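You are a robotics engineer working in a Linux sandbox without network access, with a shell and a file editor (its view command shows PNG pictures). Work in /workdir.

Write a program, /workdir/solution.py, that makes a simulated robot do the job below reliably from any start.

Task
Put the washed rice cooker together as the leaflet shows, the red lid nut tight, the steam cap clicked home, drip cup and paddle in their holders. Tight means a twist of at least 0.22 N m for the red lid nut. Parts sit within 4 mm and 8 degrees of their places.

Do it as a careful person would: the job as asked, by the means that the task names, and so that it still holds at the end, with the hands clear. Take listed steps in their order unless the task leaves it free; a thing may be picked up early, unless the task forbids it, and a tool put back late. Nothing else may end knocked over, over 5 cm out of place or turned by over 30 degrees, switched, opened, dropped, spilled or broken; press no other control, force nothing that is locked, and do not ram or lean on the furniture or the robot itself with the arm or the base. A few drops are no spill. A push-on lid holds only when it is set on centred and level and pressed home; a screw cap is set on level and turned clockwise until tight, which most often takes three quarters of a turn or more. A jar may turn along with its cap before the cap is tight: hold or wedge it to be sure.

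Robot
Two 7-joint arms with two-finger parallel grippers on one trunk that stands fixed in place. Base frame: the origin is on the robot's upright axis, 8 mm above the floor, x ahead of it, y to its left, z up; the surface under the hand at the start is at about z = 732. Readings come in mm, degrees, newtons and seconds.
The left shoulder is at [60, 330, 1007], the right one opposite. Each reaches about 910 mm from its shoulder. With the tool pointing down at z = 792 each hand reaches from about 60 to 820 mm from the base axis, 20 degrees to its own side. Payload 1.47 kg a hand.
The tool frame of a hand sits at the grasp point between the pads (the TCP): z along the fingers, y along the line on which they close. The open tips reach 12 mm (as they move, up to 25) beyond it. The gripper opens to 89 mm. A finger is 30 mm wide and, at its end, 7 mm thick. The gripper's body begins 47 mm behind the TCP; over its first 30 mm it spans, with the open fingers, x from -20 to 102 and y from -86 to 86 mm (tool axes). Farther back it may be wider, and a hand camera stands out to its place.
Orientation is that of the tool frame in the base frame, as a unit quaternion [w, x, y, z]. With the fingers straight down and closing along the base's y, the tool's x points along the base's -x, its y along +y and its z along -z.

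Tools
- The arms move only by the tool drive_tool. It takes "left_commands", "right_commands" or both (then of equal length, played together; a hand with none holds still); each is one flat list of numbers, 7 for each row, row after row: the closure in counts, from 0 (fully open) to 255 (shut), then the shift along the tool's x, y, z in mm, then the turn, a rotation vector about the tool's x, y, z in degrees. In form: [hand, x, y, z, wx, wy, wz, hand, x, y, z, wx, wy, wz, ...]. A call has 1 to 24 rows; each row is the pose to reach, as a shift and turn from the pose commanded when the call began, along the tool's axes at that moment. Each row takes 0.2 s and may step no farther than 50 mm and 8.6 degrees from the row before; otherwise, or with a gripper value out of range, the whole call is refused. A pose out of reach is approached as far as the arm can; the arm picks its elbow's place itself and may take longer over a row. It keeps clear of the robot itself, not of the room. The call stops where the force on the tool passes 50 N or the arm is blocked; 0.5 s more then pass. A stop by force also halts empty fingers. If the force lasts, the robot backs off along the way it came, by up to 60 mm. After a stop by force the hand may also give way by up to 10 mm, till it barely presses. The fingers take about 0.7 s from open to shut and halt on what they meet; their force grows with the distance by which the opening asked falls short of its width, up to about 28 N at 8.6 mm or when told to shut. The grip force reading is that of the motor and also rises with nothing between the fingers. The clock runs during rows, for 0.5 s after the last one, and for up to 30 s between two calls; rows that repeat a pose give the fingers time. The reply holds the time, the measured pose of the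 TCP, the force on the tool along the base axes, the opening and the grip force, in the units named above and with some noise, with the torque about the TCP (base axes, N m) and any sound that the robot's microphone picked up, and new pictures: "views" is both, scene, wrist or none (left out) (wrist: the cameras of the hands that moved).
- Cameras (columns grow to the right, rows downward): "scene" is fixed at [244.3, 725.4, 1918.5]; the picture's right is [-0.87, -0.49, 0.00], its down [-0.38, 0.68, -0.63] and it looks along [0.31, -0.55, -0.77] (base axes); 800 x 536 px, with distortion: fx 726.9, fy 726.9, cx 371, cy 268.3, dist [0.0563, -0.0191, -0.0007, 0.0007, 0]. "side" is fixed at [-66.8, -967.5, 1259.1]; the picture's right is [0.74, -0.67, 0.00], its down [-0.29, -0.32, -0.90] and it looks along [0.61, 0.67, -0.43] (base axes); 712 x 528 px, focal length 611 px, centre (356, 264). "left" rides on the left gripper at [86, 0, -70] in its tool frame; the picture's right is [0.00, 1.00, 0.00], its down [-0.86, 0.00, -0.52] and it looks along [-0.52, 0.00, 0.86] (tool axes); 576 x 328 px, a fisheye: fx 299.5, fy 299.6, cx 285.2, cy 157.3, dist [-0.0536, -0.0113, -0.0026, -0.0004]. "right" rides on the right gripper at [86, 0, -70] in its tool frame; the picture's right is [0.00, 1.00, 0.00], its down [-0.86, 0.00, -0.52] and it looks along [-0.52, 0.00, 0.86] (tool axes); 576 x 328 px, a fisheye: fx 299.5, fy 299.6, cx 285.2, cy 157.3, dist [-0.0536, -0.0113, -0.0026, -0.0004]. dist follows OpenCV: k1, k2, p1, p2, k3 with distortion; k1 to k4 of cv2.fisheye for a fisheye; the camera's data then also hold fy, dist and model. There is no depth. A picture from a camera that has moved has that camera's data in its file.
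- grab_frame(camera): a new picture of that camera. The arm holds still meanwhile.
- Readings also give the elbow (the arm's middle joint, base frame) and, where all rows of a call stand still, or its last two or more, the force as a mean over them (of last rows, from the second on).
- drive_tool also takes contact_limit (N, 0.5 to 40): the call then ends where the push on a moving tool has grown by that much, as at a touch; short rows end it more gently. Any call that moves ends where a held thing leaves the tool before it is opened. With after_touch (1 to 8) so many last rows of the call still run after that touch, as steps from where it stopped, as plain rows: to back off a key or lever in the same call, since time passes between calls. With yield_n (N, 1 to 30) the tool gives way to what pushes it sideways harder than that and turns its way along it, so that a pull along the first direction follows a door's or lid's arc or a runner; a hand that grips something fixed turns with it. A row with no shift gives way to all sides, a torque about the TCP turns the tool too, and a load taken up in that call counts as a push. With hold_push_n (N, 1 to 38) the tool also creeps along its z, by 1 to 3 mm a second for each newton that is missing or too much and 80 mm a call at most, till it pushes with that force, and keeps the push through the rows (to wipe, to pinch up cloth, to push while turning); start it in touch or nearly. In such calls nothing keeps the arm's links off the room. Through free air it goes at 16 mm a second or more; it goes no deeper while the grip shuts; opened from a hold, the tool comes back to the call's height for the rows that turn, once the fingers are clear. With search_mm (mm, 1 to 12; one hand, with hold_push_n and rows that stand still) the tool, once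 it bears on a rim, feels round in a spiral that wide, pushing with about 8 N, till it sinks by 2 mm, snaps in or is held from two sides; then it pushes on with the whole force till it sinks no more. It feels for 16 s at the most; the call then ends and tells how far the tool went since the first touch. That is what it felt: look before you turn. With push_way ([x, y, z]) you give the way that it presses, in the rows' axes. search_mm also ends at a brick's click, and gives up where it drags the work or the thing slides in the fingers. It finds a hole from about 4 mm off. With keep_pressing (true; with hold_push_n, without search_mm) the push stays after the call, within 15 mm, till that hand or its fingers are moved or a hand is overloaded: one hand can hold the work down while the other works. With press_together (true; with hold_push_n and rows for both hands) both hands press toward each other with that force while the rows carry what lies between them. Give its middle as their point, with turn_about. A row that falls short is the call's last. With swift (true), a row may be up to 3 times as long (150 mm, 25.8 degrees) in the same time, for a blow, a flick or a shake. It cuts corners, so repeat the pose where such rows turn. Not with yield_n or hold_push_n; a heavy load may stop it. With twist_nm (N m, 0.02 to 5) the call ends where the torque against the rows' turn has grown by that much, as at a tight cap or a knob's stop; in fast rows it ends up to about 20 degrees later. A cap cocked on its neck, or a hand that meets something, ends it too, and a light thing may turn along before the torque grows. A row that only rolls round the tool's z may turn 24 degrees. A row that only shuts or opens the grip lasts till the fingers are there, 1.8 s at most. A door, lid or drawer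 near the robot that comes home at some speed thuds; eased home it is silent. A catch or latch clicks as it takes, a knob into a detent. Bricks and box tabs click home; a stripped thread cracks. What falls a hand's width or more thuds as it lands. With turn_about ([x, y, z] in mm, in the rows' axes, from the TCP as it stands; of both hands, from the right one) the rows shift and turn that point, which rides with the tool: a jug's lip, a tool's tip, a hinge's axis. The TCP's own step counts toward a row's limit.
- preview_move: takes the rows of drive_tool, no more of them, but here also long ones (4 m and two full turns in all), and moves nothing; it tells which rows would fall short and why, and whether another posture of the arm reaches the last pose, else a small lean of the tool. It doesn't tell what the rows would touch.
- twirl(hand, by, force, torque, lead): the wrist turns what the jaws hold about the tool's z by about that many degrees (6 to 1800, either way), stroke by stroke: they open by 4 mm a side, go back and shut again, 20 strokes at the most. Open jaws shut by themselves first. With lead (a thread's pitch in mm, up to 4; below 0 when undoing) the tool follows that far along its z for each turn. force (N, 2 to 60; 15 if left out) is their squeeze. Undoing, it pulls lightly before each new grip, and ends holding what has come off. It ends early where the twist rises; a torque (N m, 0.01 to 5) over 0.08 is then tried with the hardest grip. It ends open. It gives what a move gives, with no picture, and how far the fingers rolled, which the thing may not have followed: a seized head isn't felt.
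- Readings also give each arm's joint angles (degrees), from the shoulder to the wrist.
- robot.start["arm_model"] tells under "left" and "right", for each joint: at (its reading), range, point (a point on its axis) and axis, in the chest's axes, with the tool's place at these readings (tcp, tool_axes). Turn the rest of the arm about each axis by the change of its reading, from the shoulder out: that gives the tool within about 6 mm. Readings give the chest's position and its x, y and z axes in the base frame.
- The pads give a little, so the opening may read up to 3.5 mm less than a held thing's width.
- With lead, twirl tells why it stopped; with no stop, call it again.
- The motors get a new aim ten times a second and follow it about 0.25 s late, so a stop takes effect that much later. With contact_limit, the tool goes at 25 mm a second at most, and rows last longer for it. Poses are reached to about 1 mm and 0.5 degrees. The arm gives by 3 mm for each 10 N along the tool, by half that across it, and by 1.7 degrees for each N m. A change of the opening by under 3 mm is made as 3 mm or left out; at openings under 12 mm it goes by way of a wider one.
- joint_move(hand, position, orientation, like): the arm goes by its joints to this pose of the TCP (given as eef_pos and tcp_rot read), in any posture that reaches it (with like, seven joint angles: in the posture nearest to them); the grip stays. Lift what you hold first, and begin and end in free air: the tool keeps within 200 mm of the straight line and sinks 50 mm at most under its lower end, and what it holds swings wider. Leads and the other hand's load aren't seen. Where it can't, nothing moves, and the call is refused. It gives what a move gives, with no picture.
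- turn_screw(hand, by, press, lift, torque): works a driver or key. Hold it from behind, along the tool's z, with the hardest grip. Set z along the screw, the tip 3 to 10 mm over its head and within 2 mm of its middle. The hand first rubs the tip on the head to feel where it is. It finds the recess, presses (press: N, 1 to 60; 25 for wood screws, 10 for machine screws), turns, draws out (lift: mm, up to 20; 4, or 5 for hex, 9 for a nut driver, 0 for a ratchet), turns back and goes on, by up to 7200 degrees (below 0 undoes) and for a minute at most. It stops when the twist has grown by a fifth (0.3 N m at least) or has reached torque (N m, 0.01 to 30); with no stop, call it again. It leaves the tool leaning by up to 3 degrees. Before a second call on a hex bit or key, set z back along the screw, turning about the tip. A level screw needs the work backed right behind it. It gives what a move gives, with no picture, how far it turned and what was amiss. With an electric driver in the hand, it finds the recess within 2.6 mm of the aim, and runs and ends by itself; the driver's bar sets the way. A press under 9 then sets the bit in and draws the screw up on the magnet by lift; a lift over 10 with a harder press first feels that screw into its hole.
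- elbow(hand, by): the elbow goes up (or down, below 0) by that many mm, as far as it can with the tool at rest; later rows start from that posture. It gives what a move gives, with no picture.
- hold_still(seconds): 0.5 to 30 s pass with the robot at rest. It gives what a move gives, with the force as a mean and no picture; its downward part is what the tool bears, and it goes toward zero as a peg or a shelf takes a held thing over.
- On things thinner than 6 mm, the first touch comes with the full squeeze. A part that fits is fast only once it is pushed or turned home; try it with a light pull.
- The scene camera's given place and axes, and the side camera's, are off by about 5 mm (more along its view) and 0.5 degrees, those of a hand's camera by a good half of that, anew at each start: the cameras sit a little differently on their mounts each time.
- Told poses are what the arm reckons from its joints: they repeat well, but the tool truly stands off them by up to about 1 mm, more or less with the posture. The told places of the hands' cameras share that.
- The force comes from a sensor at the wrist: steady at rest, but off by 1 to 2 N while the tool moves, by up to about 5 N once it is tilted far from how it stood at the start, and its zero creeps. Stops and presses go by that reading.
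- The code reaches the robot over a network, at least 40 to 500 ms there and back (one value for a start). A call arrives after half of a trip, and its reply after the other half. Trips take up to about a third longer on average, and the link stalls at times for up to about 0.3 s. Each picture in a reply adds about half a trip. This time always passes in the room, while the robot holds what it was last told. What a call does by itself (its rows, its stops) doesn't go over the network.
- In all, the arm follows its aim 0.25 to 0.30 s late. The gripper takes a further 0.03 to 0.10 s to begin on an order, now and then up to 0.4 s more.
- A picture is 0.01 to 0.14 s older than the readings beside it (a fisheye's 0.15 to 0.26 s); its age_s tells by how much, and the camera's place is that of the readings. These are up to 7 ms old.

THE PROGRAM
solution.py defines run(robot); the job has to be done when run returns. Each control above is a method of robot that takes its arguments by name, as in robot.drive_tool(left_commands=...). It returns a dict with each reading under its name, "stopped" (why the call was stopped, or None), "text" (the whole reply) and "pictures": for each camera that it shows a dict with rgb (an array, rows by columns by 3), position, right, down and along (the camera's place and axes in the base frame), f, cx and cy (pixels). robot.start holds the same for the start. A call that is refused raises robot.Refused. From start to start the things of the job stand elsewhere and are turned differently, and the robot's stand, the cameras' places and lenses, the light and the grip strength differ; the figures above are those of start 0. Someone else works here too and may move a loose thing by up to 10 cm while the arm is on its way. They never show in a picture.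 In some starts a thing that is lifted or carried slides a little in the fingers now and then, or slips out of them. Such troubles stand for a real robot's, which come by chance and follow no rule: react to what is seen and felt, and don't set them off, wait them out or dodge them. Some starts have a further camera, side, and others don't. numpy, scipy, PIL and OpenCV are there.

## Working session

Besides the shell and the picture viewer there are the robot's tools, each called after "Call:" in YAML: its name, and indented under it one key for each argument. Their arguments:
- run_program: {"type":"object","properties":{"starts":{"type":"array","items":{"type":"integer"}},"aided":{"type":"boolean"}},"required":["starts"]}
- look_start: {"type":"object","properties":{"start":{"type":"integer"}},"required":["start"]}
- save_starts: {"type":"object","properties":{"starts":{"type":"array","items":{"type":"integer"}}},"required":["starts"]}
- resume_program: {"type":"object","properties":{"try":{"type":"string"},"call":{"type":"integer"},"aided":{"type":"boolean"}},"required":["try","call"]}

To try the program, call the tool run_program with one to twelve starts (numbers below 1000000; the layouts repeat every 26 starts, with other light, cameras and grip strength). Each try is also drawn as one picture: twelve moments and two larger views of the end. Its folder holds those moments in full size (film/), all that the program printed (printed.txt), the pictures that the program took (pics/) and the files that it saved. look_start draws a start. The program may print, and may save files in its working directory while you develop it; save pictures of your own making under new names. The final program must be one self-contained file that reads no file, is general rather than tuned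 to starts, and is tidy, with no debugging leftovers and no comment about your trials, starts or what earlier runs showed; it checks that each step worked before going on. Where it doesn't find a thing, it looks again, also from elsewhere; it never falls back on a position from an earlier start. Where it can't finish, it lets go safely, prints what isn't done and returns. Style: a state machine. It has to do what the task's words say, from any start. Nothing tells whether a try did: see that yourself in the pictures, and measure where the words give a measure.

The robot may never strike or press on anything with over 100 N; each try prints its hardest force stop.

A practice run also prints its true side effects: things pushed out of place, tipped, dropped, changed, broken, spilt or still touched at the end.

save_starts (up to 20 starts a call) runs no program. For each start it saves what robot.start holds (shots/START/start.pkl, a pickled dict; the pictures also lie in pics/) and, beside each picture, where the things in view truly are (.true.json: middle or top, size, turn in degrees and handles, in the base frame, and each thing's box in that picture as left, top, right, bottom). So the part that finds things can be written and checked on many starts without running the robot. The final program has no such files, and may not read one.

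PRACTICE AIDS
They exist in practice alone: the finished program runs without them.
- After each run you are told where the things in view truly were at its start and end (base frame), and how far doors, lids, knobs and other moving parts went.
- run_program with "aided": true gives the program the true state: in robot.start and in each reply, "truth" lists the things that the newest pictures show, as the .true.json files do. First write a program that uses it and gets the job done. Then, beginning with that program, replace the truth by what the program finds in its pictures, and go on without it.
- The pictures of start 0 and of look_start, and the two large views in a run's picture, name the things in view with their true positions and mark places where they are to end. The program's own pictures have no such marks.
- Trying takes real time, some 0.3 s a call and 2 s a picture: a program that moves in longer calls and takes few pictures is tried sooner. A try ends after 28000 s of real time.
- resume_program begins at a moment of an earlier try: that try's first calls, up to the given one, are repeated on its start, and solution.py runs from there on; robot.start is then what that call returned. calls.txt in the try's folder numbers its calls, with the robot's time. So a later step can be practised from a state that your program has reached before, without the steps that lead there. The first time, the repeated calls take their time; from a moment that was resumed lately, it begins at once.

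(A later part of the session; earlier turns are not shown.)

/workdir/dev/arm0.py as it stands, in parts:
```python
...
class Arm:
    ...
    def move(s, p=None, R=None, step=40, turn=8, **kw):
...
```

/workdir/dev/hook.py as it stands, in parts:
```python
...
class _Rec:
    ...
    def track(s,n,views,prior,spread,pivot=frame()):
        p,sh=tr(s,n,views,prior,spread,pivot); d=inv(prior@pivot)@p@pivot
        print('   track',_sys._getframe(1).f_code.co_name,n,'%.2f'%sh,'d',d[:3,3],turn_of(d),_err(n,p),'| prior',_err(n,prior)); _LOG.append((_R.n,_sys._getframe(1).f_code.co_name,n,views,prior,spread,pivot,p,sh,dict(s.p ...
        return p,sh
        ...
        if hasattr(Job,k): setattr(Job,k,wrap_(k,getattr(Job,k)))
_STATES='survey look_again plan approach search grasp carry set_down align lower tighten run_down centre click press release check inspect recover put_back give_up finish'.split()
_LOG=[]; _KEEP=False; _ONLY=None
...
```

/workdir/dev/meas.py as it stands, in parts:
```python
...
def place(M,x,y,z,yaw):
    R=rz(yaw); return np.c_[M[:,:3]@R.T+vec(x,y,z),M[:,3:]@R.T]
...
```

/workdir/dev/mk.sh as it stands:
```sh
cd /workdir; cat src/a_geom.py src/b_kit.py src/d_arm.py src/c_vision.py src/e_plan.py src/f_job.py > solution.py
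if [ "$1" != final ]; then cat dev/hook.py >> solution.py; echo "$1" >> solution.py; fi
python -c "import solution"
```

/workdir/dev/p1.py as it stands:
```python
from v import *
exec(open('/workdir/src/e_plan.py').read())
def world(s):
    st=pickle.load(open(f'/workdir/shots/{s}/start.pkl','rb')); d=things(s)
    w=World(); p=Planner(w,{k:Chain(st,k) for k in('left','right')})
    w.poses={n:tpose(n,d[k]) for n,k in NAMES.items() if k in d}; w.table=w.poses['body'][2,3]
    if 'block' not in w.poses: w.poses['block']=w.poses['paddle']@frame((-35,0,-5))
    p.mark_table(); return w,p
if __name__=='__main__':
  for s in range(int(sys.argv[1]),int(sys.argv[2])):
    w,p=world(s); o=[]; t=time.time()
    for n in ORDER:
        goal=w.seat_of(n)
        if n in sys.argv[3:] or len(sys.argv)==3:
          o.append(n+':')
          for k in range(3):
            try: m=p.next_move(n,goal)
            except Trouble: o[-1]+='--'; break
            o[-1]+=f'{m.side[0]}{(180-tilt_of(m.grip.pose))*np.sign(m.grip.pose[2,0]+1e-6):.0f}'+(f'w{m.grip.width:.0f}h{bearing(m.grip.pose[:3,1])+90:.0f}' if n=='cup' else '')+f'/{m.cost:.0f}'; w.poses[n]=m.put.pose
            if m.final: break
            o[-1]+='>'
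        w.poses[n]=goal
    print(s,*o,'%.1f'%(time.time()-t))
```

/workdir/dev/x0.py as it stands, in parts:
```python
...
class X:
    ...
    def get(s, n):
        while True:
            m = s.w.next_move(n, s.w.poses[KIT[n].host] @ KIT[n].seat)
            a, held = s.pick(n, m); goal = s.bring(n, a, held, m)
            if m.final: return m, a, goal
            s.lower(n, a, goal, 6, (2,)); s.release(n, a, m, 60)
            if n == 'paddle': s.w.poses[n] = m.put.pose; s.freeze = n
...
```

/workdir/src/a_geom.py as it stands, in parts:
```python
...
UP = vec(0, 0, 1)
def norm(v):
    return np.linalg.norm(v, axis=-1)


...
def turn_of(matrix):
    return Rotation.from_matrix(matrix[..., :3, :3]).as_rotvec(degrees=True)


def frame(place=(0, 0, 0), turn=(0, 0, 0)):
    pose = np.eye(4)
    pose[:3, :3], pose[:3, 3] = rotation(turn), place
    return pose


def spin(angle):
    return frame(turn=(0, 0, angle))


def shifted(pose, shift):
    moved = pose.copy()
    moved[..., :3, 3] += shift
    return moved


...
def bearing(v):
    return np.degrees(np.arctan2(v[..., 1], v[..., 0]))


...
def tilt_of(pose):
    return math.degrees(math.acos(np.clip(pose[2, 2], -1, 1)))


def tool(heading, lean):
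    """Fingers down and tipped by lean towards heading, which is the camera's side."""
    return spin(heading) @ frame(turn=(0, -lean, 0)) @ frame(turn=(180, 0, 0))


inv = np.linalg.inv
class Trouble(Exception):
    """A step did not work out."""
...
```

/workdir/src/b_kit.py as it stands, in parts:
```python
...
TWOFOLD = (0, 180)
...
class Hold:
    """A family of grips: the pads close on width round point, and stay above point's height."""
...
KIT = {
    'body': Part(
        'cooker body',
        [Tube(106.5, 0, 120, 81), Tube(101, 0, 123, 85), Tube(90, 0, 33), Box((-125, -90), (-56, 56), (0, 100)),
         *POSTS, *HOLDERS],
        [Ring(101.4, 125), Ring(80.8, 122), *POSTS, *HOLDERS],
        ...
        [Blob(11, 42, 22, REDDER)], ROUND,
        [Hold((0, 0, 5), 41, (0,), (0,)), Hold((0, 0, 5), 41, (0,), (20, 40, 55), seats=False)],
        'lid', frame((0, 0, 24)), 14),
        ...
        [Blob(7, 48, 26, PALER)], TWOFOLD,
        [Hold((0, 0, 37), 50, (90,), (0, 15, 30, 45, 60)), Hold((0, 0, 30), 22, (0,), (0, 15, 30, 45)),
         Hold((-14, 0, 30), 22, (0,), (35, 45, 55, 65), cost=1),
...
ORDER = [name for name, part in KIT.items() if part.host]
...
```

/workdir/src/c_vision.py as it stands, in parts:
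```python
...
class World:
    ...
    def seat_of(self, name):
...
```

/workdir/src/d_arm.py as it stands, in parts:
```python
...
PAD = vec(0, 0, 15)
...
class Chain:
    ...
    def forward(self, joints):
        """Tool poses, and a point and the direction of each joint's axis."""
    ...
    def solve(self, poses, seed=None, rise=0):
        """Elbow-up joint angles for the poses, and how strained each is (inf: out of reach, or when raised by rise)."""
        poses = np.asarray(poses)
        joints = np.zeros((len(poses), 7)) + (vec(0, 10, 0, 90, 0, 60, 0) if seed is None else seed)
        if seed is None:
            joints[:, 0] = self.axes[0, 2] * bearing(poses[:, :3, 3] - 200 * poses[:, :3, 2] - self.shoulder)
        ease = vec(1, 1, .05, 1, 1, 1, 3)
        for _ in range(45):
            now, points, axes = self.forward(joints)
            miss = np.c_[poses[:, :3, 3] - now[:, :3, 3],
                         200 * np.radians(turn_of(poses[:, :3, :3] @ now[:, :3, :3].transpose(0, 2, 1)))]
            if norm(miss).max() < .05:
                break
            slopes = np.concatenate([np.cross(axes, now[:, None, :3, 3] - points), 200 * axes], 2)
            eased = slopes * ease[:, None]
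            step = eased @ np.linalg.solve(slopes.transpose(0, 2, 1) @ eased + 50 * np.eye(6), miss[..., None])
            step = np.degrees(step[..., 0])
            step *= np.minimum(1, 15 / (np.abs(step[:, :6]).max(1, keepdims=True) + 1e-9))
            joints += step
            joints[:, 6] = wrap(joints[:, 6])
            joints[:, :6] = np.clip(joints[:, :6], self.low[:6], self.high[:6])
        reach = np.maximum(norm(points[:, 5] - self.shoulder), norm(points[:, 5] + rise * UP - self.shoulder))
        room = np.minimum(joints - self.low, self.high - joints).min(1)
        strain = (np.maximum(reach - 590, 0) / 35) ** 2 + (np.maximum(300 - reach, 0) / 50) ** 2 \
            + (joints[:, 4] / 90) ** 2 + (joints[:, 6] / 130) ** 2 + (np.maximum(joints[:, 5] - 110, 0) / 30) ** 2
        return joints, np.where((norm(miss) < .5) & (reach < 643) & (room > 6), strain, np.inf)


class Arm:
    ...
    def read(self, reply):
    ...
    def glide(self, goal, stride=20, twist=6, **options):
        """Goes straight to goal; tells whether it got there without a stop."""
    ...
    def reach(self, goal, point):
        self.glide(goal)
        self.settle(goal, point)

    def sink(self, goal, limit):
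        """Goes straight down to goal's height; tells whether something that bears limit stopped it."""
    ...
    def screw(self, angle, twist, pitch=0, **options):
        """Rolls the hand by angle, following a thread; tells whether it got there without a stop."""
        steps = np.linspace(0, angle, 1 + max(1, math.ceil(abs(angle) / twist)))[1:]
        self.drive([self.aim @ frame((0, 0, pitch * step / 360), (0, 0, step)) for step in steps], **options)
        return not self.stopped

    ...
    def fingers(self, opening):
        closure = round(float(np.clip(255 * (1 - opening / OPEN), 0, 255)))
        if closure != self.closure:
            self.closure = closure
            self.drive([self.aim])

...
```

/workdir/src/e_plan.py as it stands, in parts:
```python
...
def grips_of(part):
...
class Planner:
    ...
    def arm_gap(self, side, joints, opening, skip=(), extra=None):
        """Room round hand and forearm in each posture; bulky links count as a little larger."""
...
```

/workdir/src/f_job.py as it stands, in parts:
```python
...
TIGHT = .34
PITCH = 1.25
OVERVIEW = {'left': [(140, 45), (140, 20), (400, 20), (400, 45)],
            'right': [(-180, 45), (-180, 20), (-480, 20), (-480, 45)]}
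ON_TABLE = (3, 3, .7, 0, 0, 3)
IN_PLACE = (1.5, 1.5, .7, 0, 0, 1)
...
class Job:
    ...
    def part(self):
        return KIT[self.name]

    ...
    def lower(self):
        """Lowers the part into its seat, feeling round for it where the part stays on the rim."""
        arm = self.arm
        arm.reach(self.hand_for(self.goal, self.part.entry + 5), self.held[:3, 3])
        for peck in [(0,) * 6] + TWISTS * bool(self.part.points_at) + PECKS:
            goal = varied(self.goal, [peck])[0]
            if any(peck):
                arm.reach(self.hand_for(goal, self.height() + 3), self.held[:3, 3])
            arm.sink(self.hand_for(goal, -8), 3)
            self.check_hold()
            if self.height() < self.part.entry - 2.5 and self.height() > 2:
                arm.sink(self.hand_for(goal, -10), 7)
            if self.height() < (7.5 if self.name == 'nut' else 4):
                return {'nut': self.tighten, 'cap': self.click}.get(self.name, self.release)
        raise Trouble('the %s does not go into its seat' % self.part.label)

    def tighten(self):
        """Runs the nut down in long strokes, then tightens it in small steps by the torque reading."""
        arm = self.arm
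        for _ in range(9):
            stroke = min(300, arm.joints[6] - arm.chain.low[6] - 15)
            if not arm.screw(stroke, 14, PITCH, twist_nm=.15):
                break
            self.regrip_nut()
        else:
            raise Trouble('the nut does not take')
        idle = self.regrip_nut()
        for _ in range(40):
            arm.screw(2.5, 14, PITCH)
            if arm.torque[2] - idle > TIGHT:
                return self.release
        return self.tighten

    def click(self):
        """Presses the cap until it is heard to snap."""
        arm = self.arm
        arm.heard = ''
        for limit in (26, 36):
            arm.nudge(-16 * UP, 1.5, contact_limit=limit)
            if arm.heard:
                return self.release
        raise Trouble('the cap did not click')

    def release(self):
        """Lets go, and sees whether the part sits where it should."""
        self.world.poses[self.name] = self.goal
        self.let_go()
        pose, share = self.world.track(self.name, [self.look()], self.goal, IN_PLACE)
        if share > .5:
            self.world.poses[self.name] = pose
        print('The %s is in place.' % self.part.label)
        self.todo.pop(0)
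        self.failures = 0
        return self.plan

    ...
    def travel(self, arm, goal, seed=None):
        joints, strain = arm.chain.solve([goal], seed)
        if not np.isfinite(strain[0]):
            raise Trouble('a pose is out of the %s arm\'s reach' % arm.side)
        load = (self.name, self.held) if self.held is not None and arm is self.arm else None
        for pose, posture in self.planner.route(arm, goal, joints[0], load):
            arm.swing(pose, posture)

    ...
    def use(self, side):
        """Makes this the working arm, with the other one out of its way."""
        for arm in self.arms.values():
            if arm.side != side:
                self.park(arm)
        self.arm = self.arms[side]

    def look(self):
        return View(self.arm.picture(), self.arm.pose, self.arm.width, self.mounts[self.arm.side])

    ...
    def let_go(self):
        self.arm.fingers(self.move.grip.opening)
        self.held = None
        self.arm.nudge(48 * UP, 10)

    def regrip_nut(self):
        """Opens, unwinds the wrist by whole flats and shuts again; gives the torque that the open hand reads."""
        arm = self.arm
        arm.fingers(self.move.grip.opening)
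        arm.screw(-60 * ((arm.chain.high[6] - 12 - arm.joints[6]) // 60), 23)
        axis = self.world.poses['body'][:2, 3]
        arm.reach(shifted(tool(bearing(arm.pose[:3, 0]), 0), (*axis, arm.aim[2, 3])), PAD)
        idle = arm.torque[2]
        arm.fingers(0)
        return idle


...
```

```bash
cd /workdir && cat > dev/p2.py <<'E'
from p1 import *
for s in (19,24):
  w,p=world(s)
  for n in ORDER: w.poses[n]=w.seat_of(n)
  print(w.poses['cup'][:3,3],bearing(w.poses['body'][:3,0]))
  for k,c in p.chains.items():
    for g in grips_of(KIT['cup']):
      for t in TWOFOLD:
        if g.seats:
            H=np.array([w.poses['cup']@spin(t)@g.pose]); q,st=c.solve(H,rise=50); now,pts,_=c.forward(q)
            if norm((now-H)[0,:3,3])<12: print(k,t,g.width,round(180-tilt_of(g.pose)),norm(pts[:,5]-c.shoulder).round(),norm((now-H)[:,:3,3]).round(1),q.round(),p.arm_gap(k,q,g.opening),p.arm_gap(k,q,g.width+5,('cup',)),st)
E
python dev/p2.py
```

```text
[758.25 -85.62 800.  ] -10.999999999999998
left 0 22 30 [628.] [0.] [[ 33.  61.  -1.  52. -16.  40.  32.]] [-25.92] [-12.47] [1.58]
left 0 22 45 [593.] [0.] [[ 33.  54.  -3.  71. -45.  18.  61.]] [-24.07] [-12.42] [0.5]
left 0 22 35 [601.] [0.] [[ 34.  54.  -1.  67. -25.  28.  41.]] [-23.68] [-10.4] [0.36]
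left 0 22 45 [583.] [0.] [[ 34.  51.  -3.  75. -49.  17.  65.]] [-21.43] [-8.32] [0.55]
left 0 22 55 [581.] [0.] [[ 35.  51.  -6.  76. -86.  14. 101.]] [-18.62] [-8.02] [1.51]
left 0 22 65 [579.] [0.] [[  37.   51.   -6.   77. -117.   20.  132.]] [-16.81] [-6.69] [2.72]
right 0 50 15 [639.] [0.] [[ 15.  61.   1.  43.  14.  70. -68.]] [6.4] [6.4] [inf]
right 0 50 30 [615.] [0.] [[ 11.  54.   1.  60.  32.  58. -82.]] [-10.63] [-10.63] [1.38]
right 0 50 45 [600.] [0.] [[  8.  52.   2.  68.  52.  56. -99.]] [-30.97] [-30.97] [1.1]
right 0 50 60 [593.] [0.] [[   4.   53.    2.   71.   70.   60. -115.]] [-46.86] [-46.86] [1.41]
right 0 22 15 [614.] [0.] [[22. 52. -0. 61. -9. 54. 37.]] [-25.41] [-11.91] [0.93]
right 0 22 30 [568.] [0.] [[ 23.  44.  -1.  81. -29.  33.  55.]] [-25.92] [-12.48] [0.28]
right 0 22 45 [544.] [0.] [[ 24.  41.  -3.  89. -65.  23.  89.]] [-24.07] [-12.42] [1.]
right 0 22 35 [547.] [0.] [[ 24.  40.  -2.  88. -41.  27.  67.]] [-23.69] [-10.4] [0.47]
right 0 22 45 [535.] [0.] [[ 25.  39.  -3.  92. -67.  24.  92.]] [-21.44] [-8.32] [1.06]
right 0 22 55 [529.] [0.] [[ 27.  39.  -3.  94. -93.  27. 117.]] [-18.62] [-8.02] [1.88]
right 0 22 65 [521.] [0.] [[  29.   40.   -3.   96. -111.   35.  135.]] [-16.84] [-6.69] [2.6]
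[715.31  17.43 794.  ] 1.0
left 0 50 0 [648.] [6.8] [[ 26.  70.  -0.  27.   0.  83. 116.]] [3.29] [10.71] [inf]
left 180 50 0 [648.] [7.1] [[ 25.  69.   0.  29.  -0.  82. -63.]] [-9.71] [-9.71] [inf]
left 180 50 15 [629.] [0.] [[ 21.  57.   1.  51.  15.  67. -73.]] [5.81] [5.81] [2.2]
left 180 50 30 [609.] [0.] [[ 17.  52.   1.  63.  33.  59. -87.]] [20.85] [14.3] [1.14]
left 180 50 45 [597.] [0.] [[  13.   51.    2.   69.   51.   58. -103.]] [22.08] [19.94] [1.08]
left 180 50 60 [594.] [0.] [[   9.   54.    2.   71.   68.   64. -117.]] [21.] [27.89] [1.41]
left 0 22 0 [648.] [6.5] [[25. 69. -0. 28.  0. 82. 26.]] [-17.16] [-9.77] [inf]
left 180 22 0 [647.] [7.] [[  25.   68.    0.   31.   -0.   81. -153.]] [-16.57] [-10.01] [inf]
left 0 22 15 [598.] [0.] [[28. 49. -0. 69. -9. 50. 33.]] [-25.4] [-11.91] [0.27]
left 0 22 30 [551.] [0.] [[ 29.  41.  -1.  87. -29.  28.  52.]] [-25.93] [-12.47] [0.26]
left 0 22 45 [530.] [0.] [[ 29.  39.  -3.  94. -70.  19.  91.]] [-24.08] [-12.41] [1.11]
left 0 22 35 [530.] [0.] [[ 29.  38.  -2.  94. -43.  23.  65.]] [-23.68] [-10.4] [0.47]
left 0 22 45 [521.] [0.] [[ 30.  37.  -3.  96. -73.  19.  95.]] [-21.43] [-8.31] [1.19]
left 0 22 55 [516.] [0.] [[  32.   37.   -4.   98. -101.   23.  122.]] [-18.61] [-8.01] [2.15]
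left 0 22 65 [507.] [0.] [[  34.   37.   -3.  100. -119.   33.  141.]] [-16.81] [-6.69] [2.94]
right 0 50 15 [644.] [0.] [[ 24.  65.   1.  37.  14.  73. -71.]] [6.41] [6.41] [inf]
right 0 50 30 [623.] [0.] [[ 20.  57.   1.  55.  31.  61. -85.]] [-10.63] [-10.63] [1.84]
right 0 50 45 [610.] [0.] [[  16.   55.    2.   63.   50.   59. -100.]] [-30.97] [-30.97] [1.41]
right 0 50 60 [606.] [0.] [[  12.   57.    2.   65.   67.   64. -114.]] [-46.86] [-46.86] [1.58]
right 0 22 15 [614.] [0.] [[30. 53. -0. 61. -9. 53. 33.]] [-25.41] [-11.91] [0.86]
right 0 22 30 [566.] [0.] [[ 31.  44.  -1.  82. -27.  30.  50.]] [-25.92] [-12.48] [0.24]
right 0 22 45 [543.] [0.] [[ 32.  42.  -3.  89. -67.  20.  88.]] [-24.07] [-12.42] [1.01]
right 0 22 35 [544.] [0.] [[ 32.  41.  -2.  89. -40.  24.  63.]] [-23.69] [-10.4] [0.44]
right 0 22 45 [534.] [0.] [[ 33.  40.  -3.  92. -69.  20.  91.]] [-21.44] [-8.32] [1.09]
right 0 22 55 [529.] [0.] [[ 34.  39.  -4.  94. -98.  23. 119.]] [-18.62] [-8.02] [2.02]
right 0 22 65 [521.] [0.] [[  37.   40.   -3.   96. -117.   33.  139.]] [-16.82] [-6.69] [2.82]
```

```bash
cd /workdir && python - <<'E'
s=open('/workdir/src/b_kit.py').read()
s=s.replace("[Hold((0, 0, 37), 50, (90,), (0, 15, 30, 45, 60)), Hold","[Hold((0, 5, 37), 50, (90,), (0, 10, 15, 20)), Hold((0, -3, 37), 50, (90,), (0, 15)),\n         Hold((0, 0, 37), 50, (90,), (30, 45, 60)), Hold")
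s=s.replace("[Hold((0, 0, 5), 41, (0,), (0,)), Hold((0, 0, 5), 41, (0,), (20, 40, 55), seats=False)]","[Hold((0, 0, 5), 41, (0,), (0, 12, 25, 40))]")
open('/workdir/src/b_kit.py','w').write(s)
s=open('/workdir/src/d_arm.py').read()
s=s.replace("reach = np.maximum(norm(points[:, 5] - self.shoulder), norm(points[:, 5] + rise * UP - self.shoulder))","reach = np.maximum(norm(points[:, 5] - self.shoulder), norm(points[:, 5] + rise * UP - self.shoulder))")
s=s.replace("(reach < 643)","(reach < (643 if rise else 647))")
open('/workdir/src/d_arm.py','w').write(s)
s=open('/workdir/src/f_job.py').read()
s=s.replace("return {'nut': self.tighten, 'cap': self.click}.get(self.name, self.release)","return self.click if self.name == 'cap' else self.release")
s=s.replace('''        print('The %s is in place.' % self.part.label)
''','''        return self.take_nut if self.name == 'nut' else self.advance

    def advance(self):
        print('The %s is in place.' % self.part.label)
''')
a=s.index("    def tighten"); b=s.index("    def click")
s=s[:a]+'''    def take_nut(self):
        """Sets the nearer hand round the nut. It comes in leaning, which needs less reach than upright."""
        nut = self.world.poses['nut'][:3, 3]
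        self.use(min(self.arms, key=lambda side: norm(nut - self.arms[side].chain.shoulder)))
        arm = self.arm
        arm.fingers(NUT_OPENING)
        self.travel(arm, self.at_nut(nut + 35 * UP, 12))
        arm.reach(self.at_nut(nut + 26 * UP, 8), PAD)
        if arm.sink(self.at_nut(nut, 8), 4):
            raise Trouble('the fingers met something on their way to the nut')
        arm.reach(self.at_nut(nut, 0), PAD)
        return self.run_down

    def run_down(self):
        """Turns the nut in long strokes until it meets resistance."""
        arm = self.arm
        for _ in range(9):
            self.regrip_nut()
            if not arm.screw(min(300, arm.joints[6] - arm.chain.low[6] - 12), 14, PITCH, twist_nm=.15):
                return self.tighten
        raise Trouble('the nut does not take')

    def tighten(self):
        """Turns the nut in small steps until the wrist reads enough torque."""
        arm = self.arm
        idle = self.regrip_nut()
        for _ in range(40):
            arm.screw(2.5, 14, PITCH)
            if arm.torque[2] - idle > TIGHT:
                return self.centre
        return self.run_down

    def centre(self):
        arm = self.arm
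        arm.fingers(NUT_OPENING)
        nut = self.world.seat_of('nut')[:3, 3]
        arm.screw(turn_of(inv(arm.aim) @ self.at_nut(nut, 0))[2], 23)
        arm.glide(self.at_nut(nut + 30 * UP, 10), 10)
        arm.glide(self.at_nut(nut + 60 * UP, 25))
        view = self.look()
        for name in ('body', 'lid', 'nut'):
            self.world.poses[name], _ = self.world.track(name, [view], self.world.poses[name], IN_PLACE)
        return self.advance

'''+s[b:]
s=s.replace('''    def regrip_nut''','''    def at_nut(self, foot, lean):
        """The hand's pose with its pads beside a nut that stands at foot."""
        hand = shifted(tool(bearing(foot - self.arm.chain.shoulder), lean), foot + 14 * UP)
        return hand @ frame(-PAD)

    def regrip_nut''').replace('''        arm.fingers(self.move.grip.opening)
        arm.screw(-60''','''        arm.fingers(NUT_OPENING)
        arm.screw(-60''').replace("PITCH = 1.25\n","PITCH = 1.25\nNUT_OPENING = 55\n")
s=s.replace("        self.world.poses[self.name] = self.goal\n        self.let_go()","        self.goal = self.world.poses[self.name] = shifted(self.goal, 4.5 * (self.name == 'nut') * UP)\n        self.let_go()")
open('/workdir/src/f_job.py','w').write(s)
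E
sed -i "s/survey look_again/survey take_nut advance look_again/" dev/hook.py; bash dev/mk.sh; python dev/p1.py 19 20;  python dev/p1.py 23 25
```

```text
19 pot:l50/4 insert:r15/0 gasket:r15/1 plate:r30/1 lid:r-15/2 nut:r12/0 cap:r45/4 pin:l55/3 weight:r45/2 paddle:l-45/4>r-65/2 cup:r45w22h-0/4>r20w50h90/4 3.6
23 pot:l40/4 insert:r15/0 gasket:r15/1 plate:r30/3 lid:r-15/2 nut:l25/1 cap:l30/2 pin:l15/1 weight:l30/1 paddle:l-35/6>r-65/2 cup:r30w22h-0/3>l0w50h90/1 4.3
24 pot:l40/2 insert:r15/1 gasket:r15/1 plate:r30/1 lid:r-15/2 nut:r12/1 cap:r30/2 pin:l30/2 weight:r45/2 paddle:l-35/4>r-65/3 cup:r45w22h-0/2>l30w50h90/2 4.7
```

Call:
run_program:
  starts: [23,19]
  aided: true

```text
start 23: the program ran to its end; ended at 92 s after 60 calls; force stops 0; side effects: none; picture: runs/017_start23/film.png
truly, at the start (base frame, mm): rice cooker body middle [679.0, -32.0, 818.0], turned -85.0 degrees; inner pot middle [917.0, 228.0, 800.0], turned -57.0 degrees; steaming insert middle [524.0, 192.0, 775.0], turned -96.0 degrees; grey sealing gasket middle [581.0, -308.0, 751.0], turned -91.0 degrees; steel pressure plate middle [887.0, -272.0, 770.0], turned -85.0 degrees; cream lid shell middle [706.0, -535.0, 764.0], turned -95.0 degrees; pressure weight middle [665.0, 384.0, 757.0], turned -76.0 degrees; red float pin middle [479.0, 455.0, 764.0], turned -87.0 degrees; drip cup middle [845.0, -442.0, 768.0], turned -63.0 degrees; rice paddle middle [554.0, 434.0, 831.0], turned -87.0 degrees; red lid nut middle [657.0, 278.0, 756.0], turned -69.0 degrees; black steam cap middle [486.0, 411.0, 766.0], turned -87.0 degrees
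truly, at the end (base frame, mm): rice cooker body middle [679.0, -32.0, 818.0], turned -85.0 degrees; inner pot middle [838.0, 345.0, 800.0], turned -109.0 degrees; steaming insert middle [524.0, 192.0, 775.0], turned -96.0 degrees; grey sealing gasket middle [581.0, -308.0, 751.0], turned -91.0 degrees; steel pressure plate middle [887.0, -272.0, 770.0], turned -85.0 degrees; cream lid shell middle [706.0, -535.0, 764.0], turned -95.0 degrees; pressure weight middle [665.0, 384.0, 757.0], turned -76.0 degrees; red float pin middle [479.0, 455.0, 764.0], turned -87.0 degrees; drip cup middle [845.0, -442.0, 768.0], turned -63.0 degrees; rice paddle middle [554.0, 434.0, 831.0], turned -87.0 degrees; red lid nut middle [657.0, 278.0, 756.0], turned -69.0 degrees; black steam cap middle [486.0, 411.0, 766.0], turned -87.0 degrees; draining block middle [520.0, 432.0, 765.0], turned -87.0 degrees
--------------------------------------------------------------------------------------------------------------------------------------------------------------------------------------------------------------------------------------------------------------------------------------------------------------------------------------------------------------------------------------------------------------------------------------------------------------------------------------------------------------------------------------------------------------------------------------------------------------------------------------------------------------------------------------------------------------------------------------------------------------------------------------------------------------------------------------------------------------------------------------------------------------------------------------------------------------------------------------------------------------------------------------------------------------------------------------------------------------------------------------------------------------------------------------------------------------------------------------------------------------------------------------------------------------------------------------------------------------------------------------------------------------------------------------------------------------------------------------------------------------------------------------------------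-------------------------------------------------------------------------------------------------------------------------------------------------------------------------------------------------------------------------------------------------------------------------------------------------------------------------------------------------------------------------------------------------------------------------------------------------------------------------------------------------------------------------------------------------------------------------------------------------------------------------------------------------------------------------------------------------------------------------------------------------------------------------------------------------------------------------------------------------------------------------------------------------------------------------------------------------------------------------------------------------------------------------------------------------

start 19: the program ran to its end; ended at 500 s after 335 calls; force stops 0; side effects: none; picture: runs/017_start19/film.png
truly, at the start (base frame, mm): rice cooker body middle [726.0, -207.0, 824.0], turned -101.0 degrees; inner pot middle [887.0, 74.0, 806.0], turned -84.0 degrees; steaming insert middle [658.0, 47.0, 781.0], turned -87.0 degrees; grey sealing gasket middle [578.0, -445.0, 757.0], turned -102.0 degrees; steel pressure plate middle [811.0, -477.0, 776.0], turned -100.0 degrees; cream lid shell middle [599.0, -671.0, 770.0], turned -106.0 degrees; pressure weight middle [703.0, 209.0, 763.0], turned -125.0 degrees; red float pin middle [675.0, 329.0, 770.0], turned -101.0 degrees; drip cup middle [859.0, -625.0, 774.0], turned -94.0 degrees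; rice paddle middle [743.0, 290.0, 837.0], turned -101.0 degrees; red lid nut middle [551.0, 178.0, 762.0], turned -75.0 degrees; black steam cap middle [672.0, 284.0, 773.0], turned -101.0 degrees
truly, at the end (base frame, mm): rice cooker body middle [726.0, -207.0, 824.0], turned -101.0 degrees; inner pot middle [735.0, -209.0, 841.0], turned -101.0 degrees; steaming insert middle [736.0, -208.0, 820.0], turned -113.0 degrees; grey sealing gasket middle [735.0, -209.0, 880.0], turned -81.0 degrees; steel pressure plate middle [745.0, -212.0, 907.0], turned -101.0 degrees; cream lid shell middle [735.0, -209.0, 910.0], turned -101.0 degrees; pressure weight middle [703.0, 209.0, 763.0], turned -125.0 degrees; red float pin middle [675.0, 329.0, 770.0], turned -101.0 degrees; drip cup middle [859.0, -625.0, 774.0], turned -94.0 degrees; rice paddle middle [743.0, 290.0, 837.0], turned -101.0 degrees; red lid nut middle [735.0, -210.0, 931.0], turned -158.0 degrees; black steam cap middle [672.0, 284.0, 773.0], turned -101.0 degrees; leaflet middle [1044.0, -438.0, 875.0], turned -103.0 degrees
----------------------------------------------------------------------------------------------------------------------------------------------------------------------------------------------------------------------------------------------------------------------------------------------------------------------------------------------------------------------------------------------------------------------------------------------------------------------------------------------------------------------------------------------------------------------------------------------------------------------------------------------------------------------------------------------------------------------------------------------------------------------------------------------------------------------------------------------------------------------------------------------------------------------------------------------------------------------------------------------------------------------------------------------------------------------------------------------------------------------------------------------------------------------------------------------------------------------------------------------------------------------------------------------------------------------------------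-----------------------------------------------------------------------------------------------------------------------------------------------------------------------------------------------------------------------------------------------------------------------------------------------------------------------------------------------------------------------------------------------------------------------------------------------------------------------------------------------------------------------------------------------------------------------------------------------------------------------------------------------------------------------------------------------------------------------------------------------------------------------------------------------------------------------------------------------------------------------------------------------------------------------------------------------------------------------------------------------------------------------------------------------------------------------------------------------------------------------------------------------------------------------------------------------------------------------------------------------------------------
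```

```bash
cd /workdir && sed -n '10,200p' runs/017_start23/printed.txt | grep -v '^   find' | cut -c1-190 | head -42; grep -v '^      \.\|^==\|^   find' runs/017_start19/printed.txt | cut -c1-170 | head -50
```

```text
== plan ['pot'] call 24 t 31 cpu 11
      .25 r J [-21 -39   0 139   0  60  -1]  [ 400.5 -459.9 1079.8] F [-0.2 -0.1  0. ] T0.00 w 88.8 
   move left final w 12 lean 40 cost 4.1 [  7.  56.  -2.  62. -40.  36.  66.] [ 27.  26.  -2. 106. -55.  22.  78.]
== approach ['pot'] call 25 t 44 cpu 12
      .26 l J [  8  48  -2  65 -37  40  63]  [846.2 301.1 931.4] F [-0.1 -0.5 -0.9] T0.07 w 88.8 
   track approach pot 0.97 d [-0.9  0.2  0.5] [ 0. -0. -0.] err [ 0.7  0.7 -0.3] yaw -0.3 tilt 0.0/0 | prior err [ 1.5  0.4 -0.8] yaw -0.3 tilt 0.0/0
== grasp ['pot'] call 28 t 48 cpu 12
      .29 l [180.   0.  -0.   0.  -0.   0.  -0.]  [846.2 301.  932.2] F [-0.1 -0.2 -0.4] T0.05 w 25.6 
      .30 l [180.   -8.5  -0.7  34.2  -0.    0.    0. ]  [858.7 309.6 900.7] F [-0.3 -0.1 -0.3] T0.05 w 25.6 
      .31 l [180.  -20.7  -0.   24.6   0.    0.   -0. ] {'contact_limit': 4} [858.7 310.  868.5] F [ 0.  -0.4 -0.7] T0.09 w 25.6 
      .32 l [255.   0.  -0.  -0.  -0.   0.  -0.]  [858.5 309.9 868.2] F [-0.5 -0.3 -0.4] T-0.04 w 12.8 
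      .33 l [255.    9.6   0.  -11.5  -0.   -0.   -0. ]  [858.6 310.4 883.1] F [ 0.1 -0.4 -5. ] T0.08 w 14.1 
== carry ['pot'] call 33 t 56 cpu 12
      .34 l J [ 16  46  -2  66 -31  46  54]  [813.9 198.  936.5] F [-0.9  1.  -9.2] T0.00 w 0.0 stopped (left hand): the held thing left the tool; the commanded pose 
Trouble: the left arm was stopped on its way: stopped (left hand): the held thing left the tool; the commanded pose is now the measured one
== recover ['pot'] call 34 t 58 cpu 12
      .35 l [180.   0.   0.   0.  -0.  -0.  -0.]  [810.3 179.1 926.8] F [ 0.1  0.  -2.7] T0.04 w 26.0 
      .36 l [180.   27.2  -3.8 -39.3  -0.   -0.   -0. ]  [809.9 178.9 974. ] F [-0.1 -0.2 -0.4] T0.05 w 26.0 
== plan ['pot'] call 36 t 62 cpu 12
   move left final w 12 lean 40 cost 4.1 [  7.  56.  -2.  62. -40.  36.  66.] [ 27.  26.  -2. 106. -55.  22.  78.]
== approach ['pot'] call 36 t 62 cpu 12
      .37 l [ 0.  0.  0.  0. -0. -0. -0.]  [809.9 179.  973.4] F [-0.1 -0.1 -0.6] T0.04 w 88.8 
      .38 l J [  8  48  -2  65 -37  41  63]  [845.2 300.  933.3] F [ 0.1  0.2 -0.5] T0.05 w 88.8 
   track approach pot 0.09 d [-0.8  0.5  0.3] [-0.  -0.  -0.6] err [119.8  -4.8  -0. ] yaw 60.1 tilt 0.0/0 | prior err [120.7  -5.3  -0.3] yaw 60.7 tilt 0.0/0
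== search ['pot'] call 40 t 66 cpu 12
      .41 l J [ 15   8  -1 115 -55  13  64]  [ 679.7  158.3 1033.1] F [ 0.   0.4 -0.7] T-0.01 w 88.4 
      .44 l J [ -3   4   3 126 -21   1  21]  [ 680.4  298.9 1032.3] F [-0.2 -0.2 -0.9] T0.05 w 88.4 
Trouble: moved
== recover ['pot'] call 46 t 72 cpu 12
      .47 l [180.   0.   0.  -0.   0.   0.   0.]  [ 680.1  298.7 1033.2] F [ 0.  -0.3 -0.8] T0.07 w 26.5 
      .48 l [180.   36.8   0.  -30.9   0.    0.    0. ]  [ 680.   297.7 1080.7] F [ 0.  -0.1 -0.9] T0.04 w 26.5 
== plan ['pot'] call 48 t 76 cpu 12
   move left final w 12 lean 30 cost 3.0 [ -3.  53.   1.  64.  23.  39. -45.] [ 26.  27.  -1. 101. -30.  29.  54.]
== approach ['pot'] call 48 t 76 cpu 13
      .49 l [ 0.  0.  0.  0. -0. -0. -0.]  [ 680.1  298.1 1081. ] F [ 0.  -0.2 -0.7] T0.05 w 88.8 
      .50 l J [ -4  46   2  66  20  44 -42]  [828.9 330.1 935.4] F [ 0.  -0.1 -0.5] T0.01 w 88.8 
   track approach pot 0.95 d [ 0.2  0.2 -0.6] [ 0.  -0.   0.1] err [ 0.  -0.  -0.7] yaw 0.3 tilt 0.0/0 | prior err [-0.1 -0.3 -0. ] yaw 0.2 tilt 0.0/0
== grasp ['pot'] call 52 t 80 cpu 13
      .53 l [180.   0.   0.   0.   0.  -0.   0.]  [828.8 329.8 935.5] F [ 0.1 -0.1 -0.1] T0.00 w 25.6 
      .54 l [180.   -7.   -0.3  36.7   0.1   0.   -0.1]  [840.2 324.2 900.7] F [ 0.1 -0.3  0. ] T0.03 w 25.6 
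      .55 l [180.  -16.1   0.   27.9   0.    0.    0. ] {'contact_limit': 4} [839.7 324.  867.9] F [-0.2 -0.1 -0.5] T0.02 w 25.6 
      .56 l [180.    0.4  -0.3  -0.3  -0.   -0.    0. ]  [840.7 324.  868.4] F [-0.1  0.1 -0.1] T0.00 w 25.6 
   move left final w 12 lean 50 cost 4.1 [ 13.  56.  -4.  68. -51.  13.  63.] [ 36.  51.  -3.  70. -53.  20.  68.]
   track approach pot 0.93 d [-0.1 -1.3  0.1] [0.  0.  0.1] err [ 0.2  0.7 -1.3] yaw -0.3 tilt 0.0/0 | prior err [ 0.2  2.  -1.3] yaw -0.3 tilt 0.0/0
   track see_held pot 0.92 d [-0.2 -0.2 -0.3] [1.6 0.1 1. ] err [-0.2  0.5 -0.9] yaw -0.3 tilt 1.9/2 | prior err [-1.3 -1.4  2.2] yaw -0.8 tilt 0.2/2
   track align body 0.57 d [-0.5 -0.2  0. ] [-0.  -0.   0.1] err [ 0.1  1.5 -0.8] yaw 0.3 tilt 0.0/0 | prior err [ 0.7  1.6 -0.8] yaw 0.2 tilt 0.0/0
   track release pot 0.89 d [0.1 0.1 0.3] [ 0.  -0.  -0.3] err [ 0.1  0.6 -1.1] yaw -0.0 tilt 0.0/0 | prior err [ 0.   0.5 -1.3] yaw 0.3 tilt 0.0/0
The inner pot is in place.
   move right final w 16 lean 15 cost 0.5 [33. 46. -0. 80. -1. 39.  3.] [11. 38. -0. 87. -3. 40.  8.]
   track approach insert 0.91 d [ 0.7 -1.7  0.6] [ 0.   0.  -0.1] err [ 0.2  0.6 -0.7] yaw -0.0 tilt 0.0/0 | prior err [-0.5  2.4 -1.3] yaw -0.0 tilt 0.0/0
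   track see_held insert 0.88 d [-0.6 -0.  -0.6] [ 0.5 -0.2  0.1] err [-0.3 -0.3 -0.4] yaw -0.0 tilt 0.5/0 | prior err [ 0.5 -0.4 -0.9] yaw -0.0 tilt 0.0/0
   track align pot 0.89 d [ 0.  -0.1  0.5] [ 0. -0.  0.] err [ 0.1  0.4 -0.5] yaw 0.0 tilt 0.0/0 | prior err [ 0.1  0.6 -1.1] yaw -0.0 tilt 0.0/0
   track release insert 0.88 d [ 1.2  0.7 -0.4] [ 0. -0. -0.] err [ 0.2  0.2 -1. ] yaw -0.0 tilt 0.0/0 | prior err [-0.9 -0.6 -0.5] yaw -0.0 tilt 0.0/0
The steaming insert is in place.
   move right final w 19 lean 15 cost 0.6 [ -4.  20.   0. 131.   4.  14.  -7.] [16. 33.  0. 87.  1. 45. -3.]
   track approach gasket 0.89 d [-1.6 -2.   0.1] [-0. -0.  0.] err [-0.   1.1 -1.2] yaw -0.0 tilt 0.0/0 | prior err [ 1.6  3.1 -1.3] yaw -0.0 tilt 0.0/0
   track see_held gasket 0.84 d [ 1.9 -0.7  1.2] [-0.3 -0.1 -0.6] err [-0.2  0.2 -1.1] yaw -0.0 tilt 0.4/0 | prior err [-2.7 -1.3 -1. ] yaw -0.0 tilt 0.0/0
   track align pot 0.77 d [-0.4  1.4  0.3] [-0.  -0.  -0.4] err [-0.   1.9 -0.3] yaw -0.3 tilt 0.0/0 | prior err [ 0.1  0.4 -0.5] yaw 0.0 tilt 0.0/0
   track release gasket 0.81 d [ 0.3  0.7 -0.8] [-0. -0. -0.] err [-0.   1.6 -1.1] yaw -0.0 tilt 0.0/0 | prior err [-0.   0.9 -0.3] yaw -0.0 tilt 0.0/0
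The sealing gasket is in place.
   move right final w 14 lean 30 cost 1.4 [-13.  52.   1.  79.  21.  21. -35.] [ 11.  26.  -0. 102. -10.  23.  16.]
   track approach plate 0.85 d [-1.4 -1.2  1.1] [ 0.  -0.  -0.6] err [0.6 1.1 0.2] yaw -0.6 tilt 0.0/0 | prior err [ 2.   2.4 -0.8] yaw 0.1 tilt 0.0/0
   track see_held plate 0.83 d [-1.2 -0.3 -0.6] [ 0.6  1.  -0.4] err [-0.6  0.1 -0.6] yaw -0.5 tilt 1.0/0 | prior err [ 0.7 -0.2 -0.6] yaw -1.1 tilt 0.1/0
   track align body 0.92 d [ 1.  -1.4  0.3] [0. 0. 0.] err [ 0.8 -0.1 -0.5] yaw 0.3 tilt 0.0/0 | prior err [ 0.1  1.5 -0.8] yaw 0.3 tilt 0.0/0
   track align gasket 0.00 d [0. 0. 0.] [-0. -0.  0.] err [-0.   1.6 -1.1] yaw -0.0 tilt 0.0/0 | prior err [-0.   1.6 -1.1] yaw -0.0 tilt 0.0/0
   track release plate 0.69 d [1.1 0.6 0.8] [ 0.  0. -0.] err [ 0.5  0.9 -0.2] yaw -0.7 tilt 0.0/0 | prior err [-0.8  0.5 -1. ] yaw -0.7 tilt 0.0/0
The pressure plate is in place.
   move right final w 14 lean -15 cost 1.9 [-39.  38.   0.  91.  16.  58.  59.] [  7.  30.   0.  82.  16.  64. 104.]
   track approach lid 0.98 d [-1.6 -3.1  0.8] [-0.  -0.  -0.1] err [-0.3 -0.9 -0.5] yaw -0.4 tilt 0.0/0 | prior err [ 1.3  2.2 -1.3] yaw -0.2 tilt 0.0/0
   track see_held lid 0.90 d [-0.1 -0.3 -0.5] [0.2 0.1 0.4] err [-0.7 -0.8 -0.1] yaw -0.1 tilt 0.2/0 | prior err [-1.  -0.3 -0.7] yaw 0.3 tilt 0.1/0
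   track align plate 0.40 d [-1.5 -1.  -0. ] [ 0. -0.  0.] err [-1.2  0.2 -0.2] yaw -0.7 tilt 0.0/0 | prior err [ 0.5  0.9 -0.2] yaw -0.7 tilt 0.0/0
   track release lid 0.92 d [-1.4 -0.1 -0.1] [-0.  -0.  -0.2] err [-0.2 -0.8 -0.4] yaw 0.1 tilt 0.0/0 | prior err [ 1.2 -1.  -0.3] yaw 0.3 tilt 0.0/0
The lid shell is in place.
   move right final w 41 lean 12 cost 0.5 [46. 51. -0. 76. -0. 41.  1.] [10. 35.  0. 76.  2. 58. -8.]
   track approach nut 0.90 d [ 0.  -2.1  0.2] [ 0.  0. -0.] err [-0.2  0.6 -1.1] yaw 0.0 tilt 0.0/0 | prior err [-0.2  2.7 -1.3] yaw 0.0 tilt 0.0/0
Trouble: the fingers did not close on the red lid nut
   move right final w 41 lean 12 cost 0.5 [46. 51. -0. 76. -0. 41.  1.] [10. 35.  0. 76.  2. 58. -8.]
   track approach nut 0.05 d [ 0.4  0.1 -0. ] [-0.  0. -0.] err [73.2 59.7 -1.1] yaw 0.0 tilt 0.0/0 | prior err [72.8 59.6 -1.1] yaw 0.0 tilt 0.0/0
Trouble: moved
   move right final w 41 lean 12 cost 0.5 [ 47.  34.  -0. 106.  -1.  28.   3.] [10. 35.  0. 76.  2. 58. -8.]
   track approach nut 0.90 d [ 0.6 -1.7  0.3] [-0.  0. -0.] err [-0.4  0.1 -2. ] yaw 0.0 tilt 0.0/0 | prior err [-1.   1.8 -2.2] yaw 0.0 tilt 0.0/0
   track see_held nut 0.87 d [-0.  -0.1 -1.5] [0. 0. 0.] err [-0.7  0.1 -1.1] yaw 0.0 tilt 0.1/0 | prior err [-0.4  0.1 -2.6] yaw 0.0 tilt 0.2/0
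   track align lid 0.91 d [ 0.   1.1 -0.1] [ 0.  -0.   0.1] err [ 0.1  0.2 -0.5] yaw 0.3 tilt 0.0/0 | prior err [-0.2 -0.8 -0.4] yaw 0.1 tilt 0.0/0
   track release nut 0.95 d [-0.7 -0.8  0.2] [ 0. -0. -0.] err [-0.4  0.3 -0.8] yaw 0.0 tilt 0.0/0 | prior err [ 0.1  1.2 -1. ] yaw 0.0 tilt 0.0/0
Trouble: the nut does not take
END todo ['nut', 'cap', 'pin', 'weight', 'paddle', 'cup'] t 500.0
--------------------------------------------------------------------------------------------------------------------------------------------------------------------------
```

```bash
cd /workdir && tail -n +52 runs/017_start23/printed.txt | grep -v '^   find' | cut -c1-190 | tail -9; grep -A200 '== lower \[.nut' runs/017_start19/printed.txt | grep -v '^   track' | cut -c1-150 | awk 'NR<32 || /twist/' | head -48
```

```text
      .56 l [180.    0.4  -0.3  -0.3  -0.   -0.    0. ]  [840.7 324.  868.4] F [-0.1  0.1 -0.1] T0.00 w 25.6 
      .57 l [180.   -0.3   0.   -0.3  -0.   -0.    0. ]  [839.9 324.4 868. ] F [ 0.   0.  -0.2] T0.00 w 25.6 
      .58 l [255.   0.  -0.  -0.   0.  -0.  -0.]  [839.8 324.3 868.1] F [-0.6 -0.2  0.4] T0.05 w 12.8 
      .59 l [255.    7.5  -0.  -13.    0.   -0.   -0. ]  [839.8 324.7 883.1] F [-0.3 -0.1 -4.4] T0.03 w 14.1 
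== carry ['pot'] call 59 t 90 cpu 13
      .60 l J [ -4  48   2  57  17  50 -39]  [840.4 324.6 971.2] F [ 0.4 -0.1 -0.1] T0.00 w 0.0 stopped (left hand): the held thing left the tool; the commanded pose 
Trouble: the left arm was stopped on its way: stopped (left hand): the held thing left the tool; the commanded pose is now the measured one
END todo ['pot', 'insert', 'gasket', 'plate', 'lid', 'nut', 'cap', 'pin', 'weight', 'paddle', 'cup'] t 91.7
----------------------------------------------------------------------------------------------------------------------------------------------------------------------------------------------
== lower ['nut'] call 227 t 356 cpu 16
      .228 r [255.   -1.8  -0.8  12.4  -0.1  -0.    0.2]  [ 733.1 -205.9  962.2] F [ 0.  -0.1 -0.2] T0.01 w 40.8 
      .229 r [255.   -5.7   0.1  26.5  -0.   -0.    0. ] {'contact_limit': 3} [ 733.5 -207.   954.2] F [-0.7 -0.7 -0.5] T0.00 w 40.8 stopped in row 4 
      .230 r [255.   -4.    0.1  18.7   0.   -0.   -0. ] {'contact_limit': 3} [ 733.6 -206.3  955. ] F [ 0.2 -0.6 -0.1] T0.00 w 40.8 stopped in row 2 
      .231 r [255.   -0.5  -0.4  -3.2  -0.    0.1  -0. ]  [ 731.7 -205.1  958. ] F [ 0.1  0.  -0.3] T0.01 w 40.8 
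      .232 r [255.    0.3   1.    0.1   0.    0.    0. ]  [ 732.4 -206.8  958.3] F [ 0.  -0.1 -0.2] T0.00 w 40.8 
      .233 r [255.    0.1  -0.3   0.2  -0.    0.   -0. ]  [ 732.3 -206.7  958.2] F [-0.1 -0.1 -0.2] T0.00 w 40.8 
      .234 r [255.    0.1  -0.2   0.1  -0.    0.   -0. ]  [ 733.2 -206.2  957.8] F [-0.1  0.  -0.2] T0.00 w 40.8 
      .235 r [255.   -0.3  -0.1  -0.2  -0.    0.   -0. ]  [ 732.3 -206.5  958. ] F [ 0.1  0.  -0.1] T0.00 w 40.8 
      .236 r [255.   -4.8   0.1  22.4  -0.    0.   -0. ] {'contact_limit': 3} [ 732.5 -207.1  947.6] F [ 0.7 -1.1  0.8] T0.00 w 40.8 stopped in row 4 
      .237 r [255.   -2.6   0.   12.2   0.   -0.   -0. ] {'contact_limit': 3} [ 732.4 -207.1  947.6] F [ 0.5 -1.3  0.7] T-0.01 w 40.8 stopped in row 3
      .238 r [255.   -3.    0.   14.2  -0.    0.    0. ] {'contact_limit': 7} [ 732.4 -207.1  947.6] F [ 0.2 -0.8  0.8] T0.00 w 40.8 stopped in row 3 
== release ['nut'] call 238 t 371 cpu 16
      .239 r [97.  0. -0.  0.  0. -0.  0.]  [ 732.1 -206.3  947.8] F [-0.2 -0.1  0.3] T0.01 w 54.8 
      .240 r [ 97.   10.   -0.1 -46.9   0.   -0.    0. ]  [ 732.2 -206.   996.1] F [-0.1  0.1  0.4] T0.01 w 54.8 
== take_nut ['nut'] call 242 t 376 cpu 16
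      .243 r J [11 33 -2 72  1 62  0]  [ 730.2 -207.1  982.3] F [ 0.  -0.3  0. ] T0.02 w 54.8 
      .244 r [97.  -0.8 -0.   8.8 -0.  -4.  -0. ]  [ 731.6 -207.   973.2] F [-0.3  0.2  0.6] T0.01 w 54.8 
      .245 r [97.  -3.6  0.  25.9  0.   0.  -0. ] {'contact_limit': 4} [ 731.8 -206.8  947. ] F [ 0.3 -0.2  0.4] T0.01 w 54.8 
      .246 r [97.   2.1 -0.   0.   0.  -8.   0. ]  [ 733.9 -207.   947.4] F [0.  0.2 0.3] T0.00 w 54.8 
      .247 r [97.  -0.2 -0.3  0.2  0.  -0.   0. ]  [ 733.3 -206.2  946.6] F [-0.2 -0.1  0.3] T0.01 w 54.8 
      .248 r [97.   0.1  0.3 -0.4  0.  -0.   0. ]  [ 733.5 -207.   947. ] F [-0.2 -0.1  0.3] T0.00 w 54.8 
== run_down ['nut'] call 248 t 385 cpu 16
      .249 r [  97.    0.    0.    0.   -0.   -0. -120.]  [ 733.6 -206.   947.4] F [-0.2  0.1  0.1] T0.00 w 54.8 
      .250 r [97.  -4.  -1.9  0.  -0.   0.  -0.1]  [ 735.1 -210.9  947.5] F [-0.2  0.3  0. ] T0.01 w 54.8 
      .251 r [97.   0.1 -0.3  0.1  0.   0.  -0. ]  [ 734.3 -211.   948.4] F [-0.2 -0.1  0.1] T0.00 w 54.8 
      .252 r [97.  -0.2  0.1  0.6  0.   0.  -0. ]  [ 734.4 -211.4  946.3] F [-0.1 -0.1  0.3] T0.01 w 54.8 
      .253 r [97.   0.   0.2 -0.6 -0.   0.  -0. ]  [ 734.5 -211.   947.6] F [ 0.  -0.2  0.2] T0.00 w 54.8 
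      .254 r [255.   0.   0.   0.   0.   0.  -0.]  [ 734.7 -210.8  948. ] F [0.2 0.1 2.5] T0.00 w 40.8 
      .255 r [255.    0.    0.    0.2   0.    0.   47.3] {'twist_nm': 0.15} [ 734.  -210.1  947.7] F [-3.7  0.4  3. ] T0.06 w 40.8 
      .256 r [97.  0.  0.  0. -0. -0.  0.]  [ 734.  -210.1  947.7] F [-0.2  0.   0.3] T0.01 w 54.8 
      .265 r [255.    0.    0.   -0.    0.    0.  -12.1] {'twist_nm': 0.15} [ 733.8 -211.   947.6] F [-0.2  1.2  0.3] T0.00 w 40.8 
      .275 r [255.    0.    0.   -0.    0.    0.  -12.4] {'twist_nm': 0.15} [ 733.6 -210.9  946.7] F [ 0.1 -0.3  0.2] T-0.01 w 40.8 
      .285 r [255.    0.    0.   -0.    0.   -0.  -12.4] {'twist_nm': 0.15} [ 733.  -212.4  946.8] F [0.8 1.1 0.4] T0.01 w 40.8 
      .295 r [255.   -0.   -0.   -0.    0.    0.  -12.5] {'twist_nm': 0.15} [ 732.5 -212.6  949.6] F [2.8 0.3 0.2] T-0.03 w 40.8 
      .305 r [255.  -0.  -0.  -0.   0.   0. -12.] {'twist_nm': 0.15} [ 731.3 -212.   955. ] F [-0.1  0.   0. ] T-0.02 w 40.8 
      .315 r [255.   -0.    0.   -0.    0.    0.  -11.8] {'twist_nm': 0.15} [ 729.1 -212.   967.2] F [0.5 0.8 2.8] T-0.02 w 0.0 
      .325 r [255.    0.    0.   -0.   -0.   -0.  -12.8] {'twist_nm': 0.15} [ 725.8 -212.1  978.7] F [-0.2  0.   0.1] T0.01 w 0.0 
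      .335 r [255.    0.    0.   -0.   -0.    0.  -12.2] {'twist_nm': 0.15} [ 721.  -215.   997.9] F [ 0.  -0.3  0.1] T0.01 w 0.0 
```

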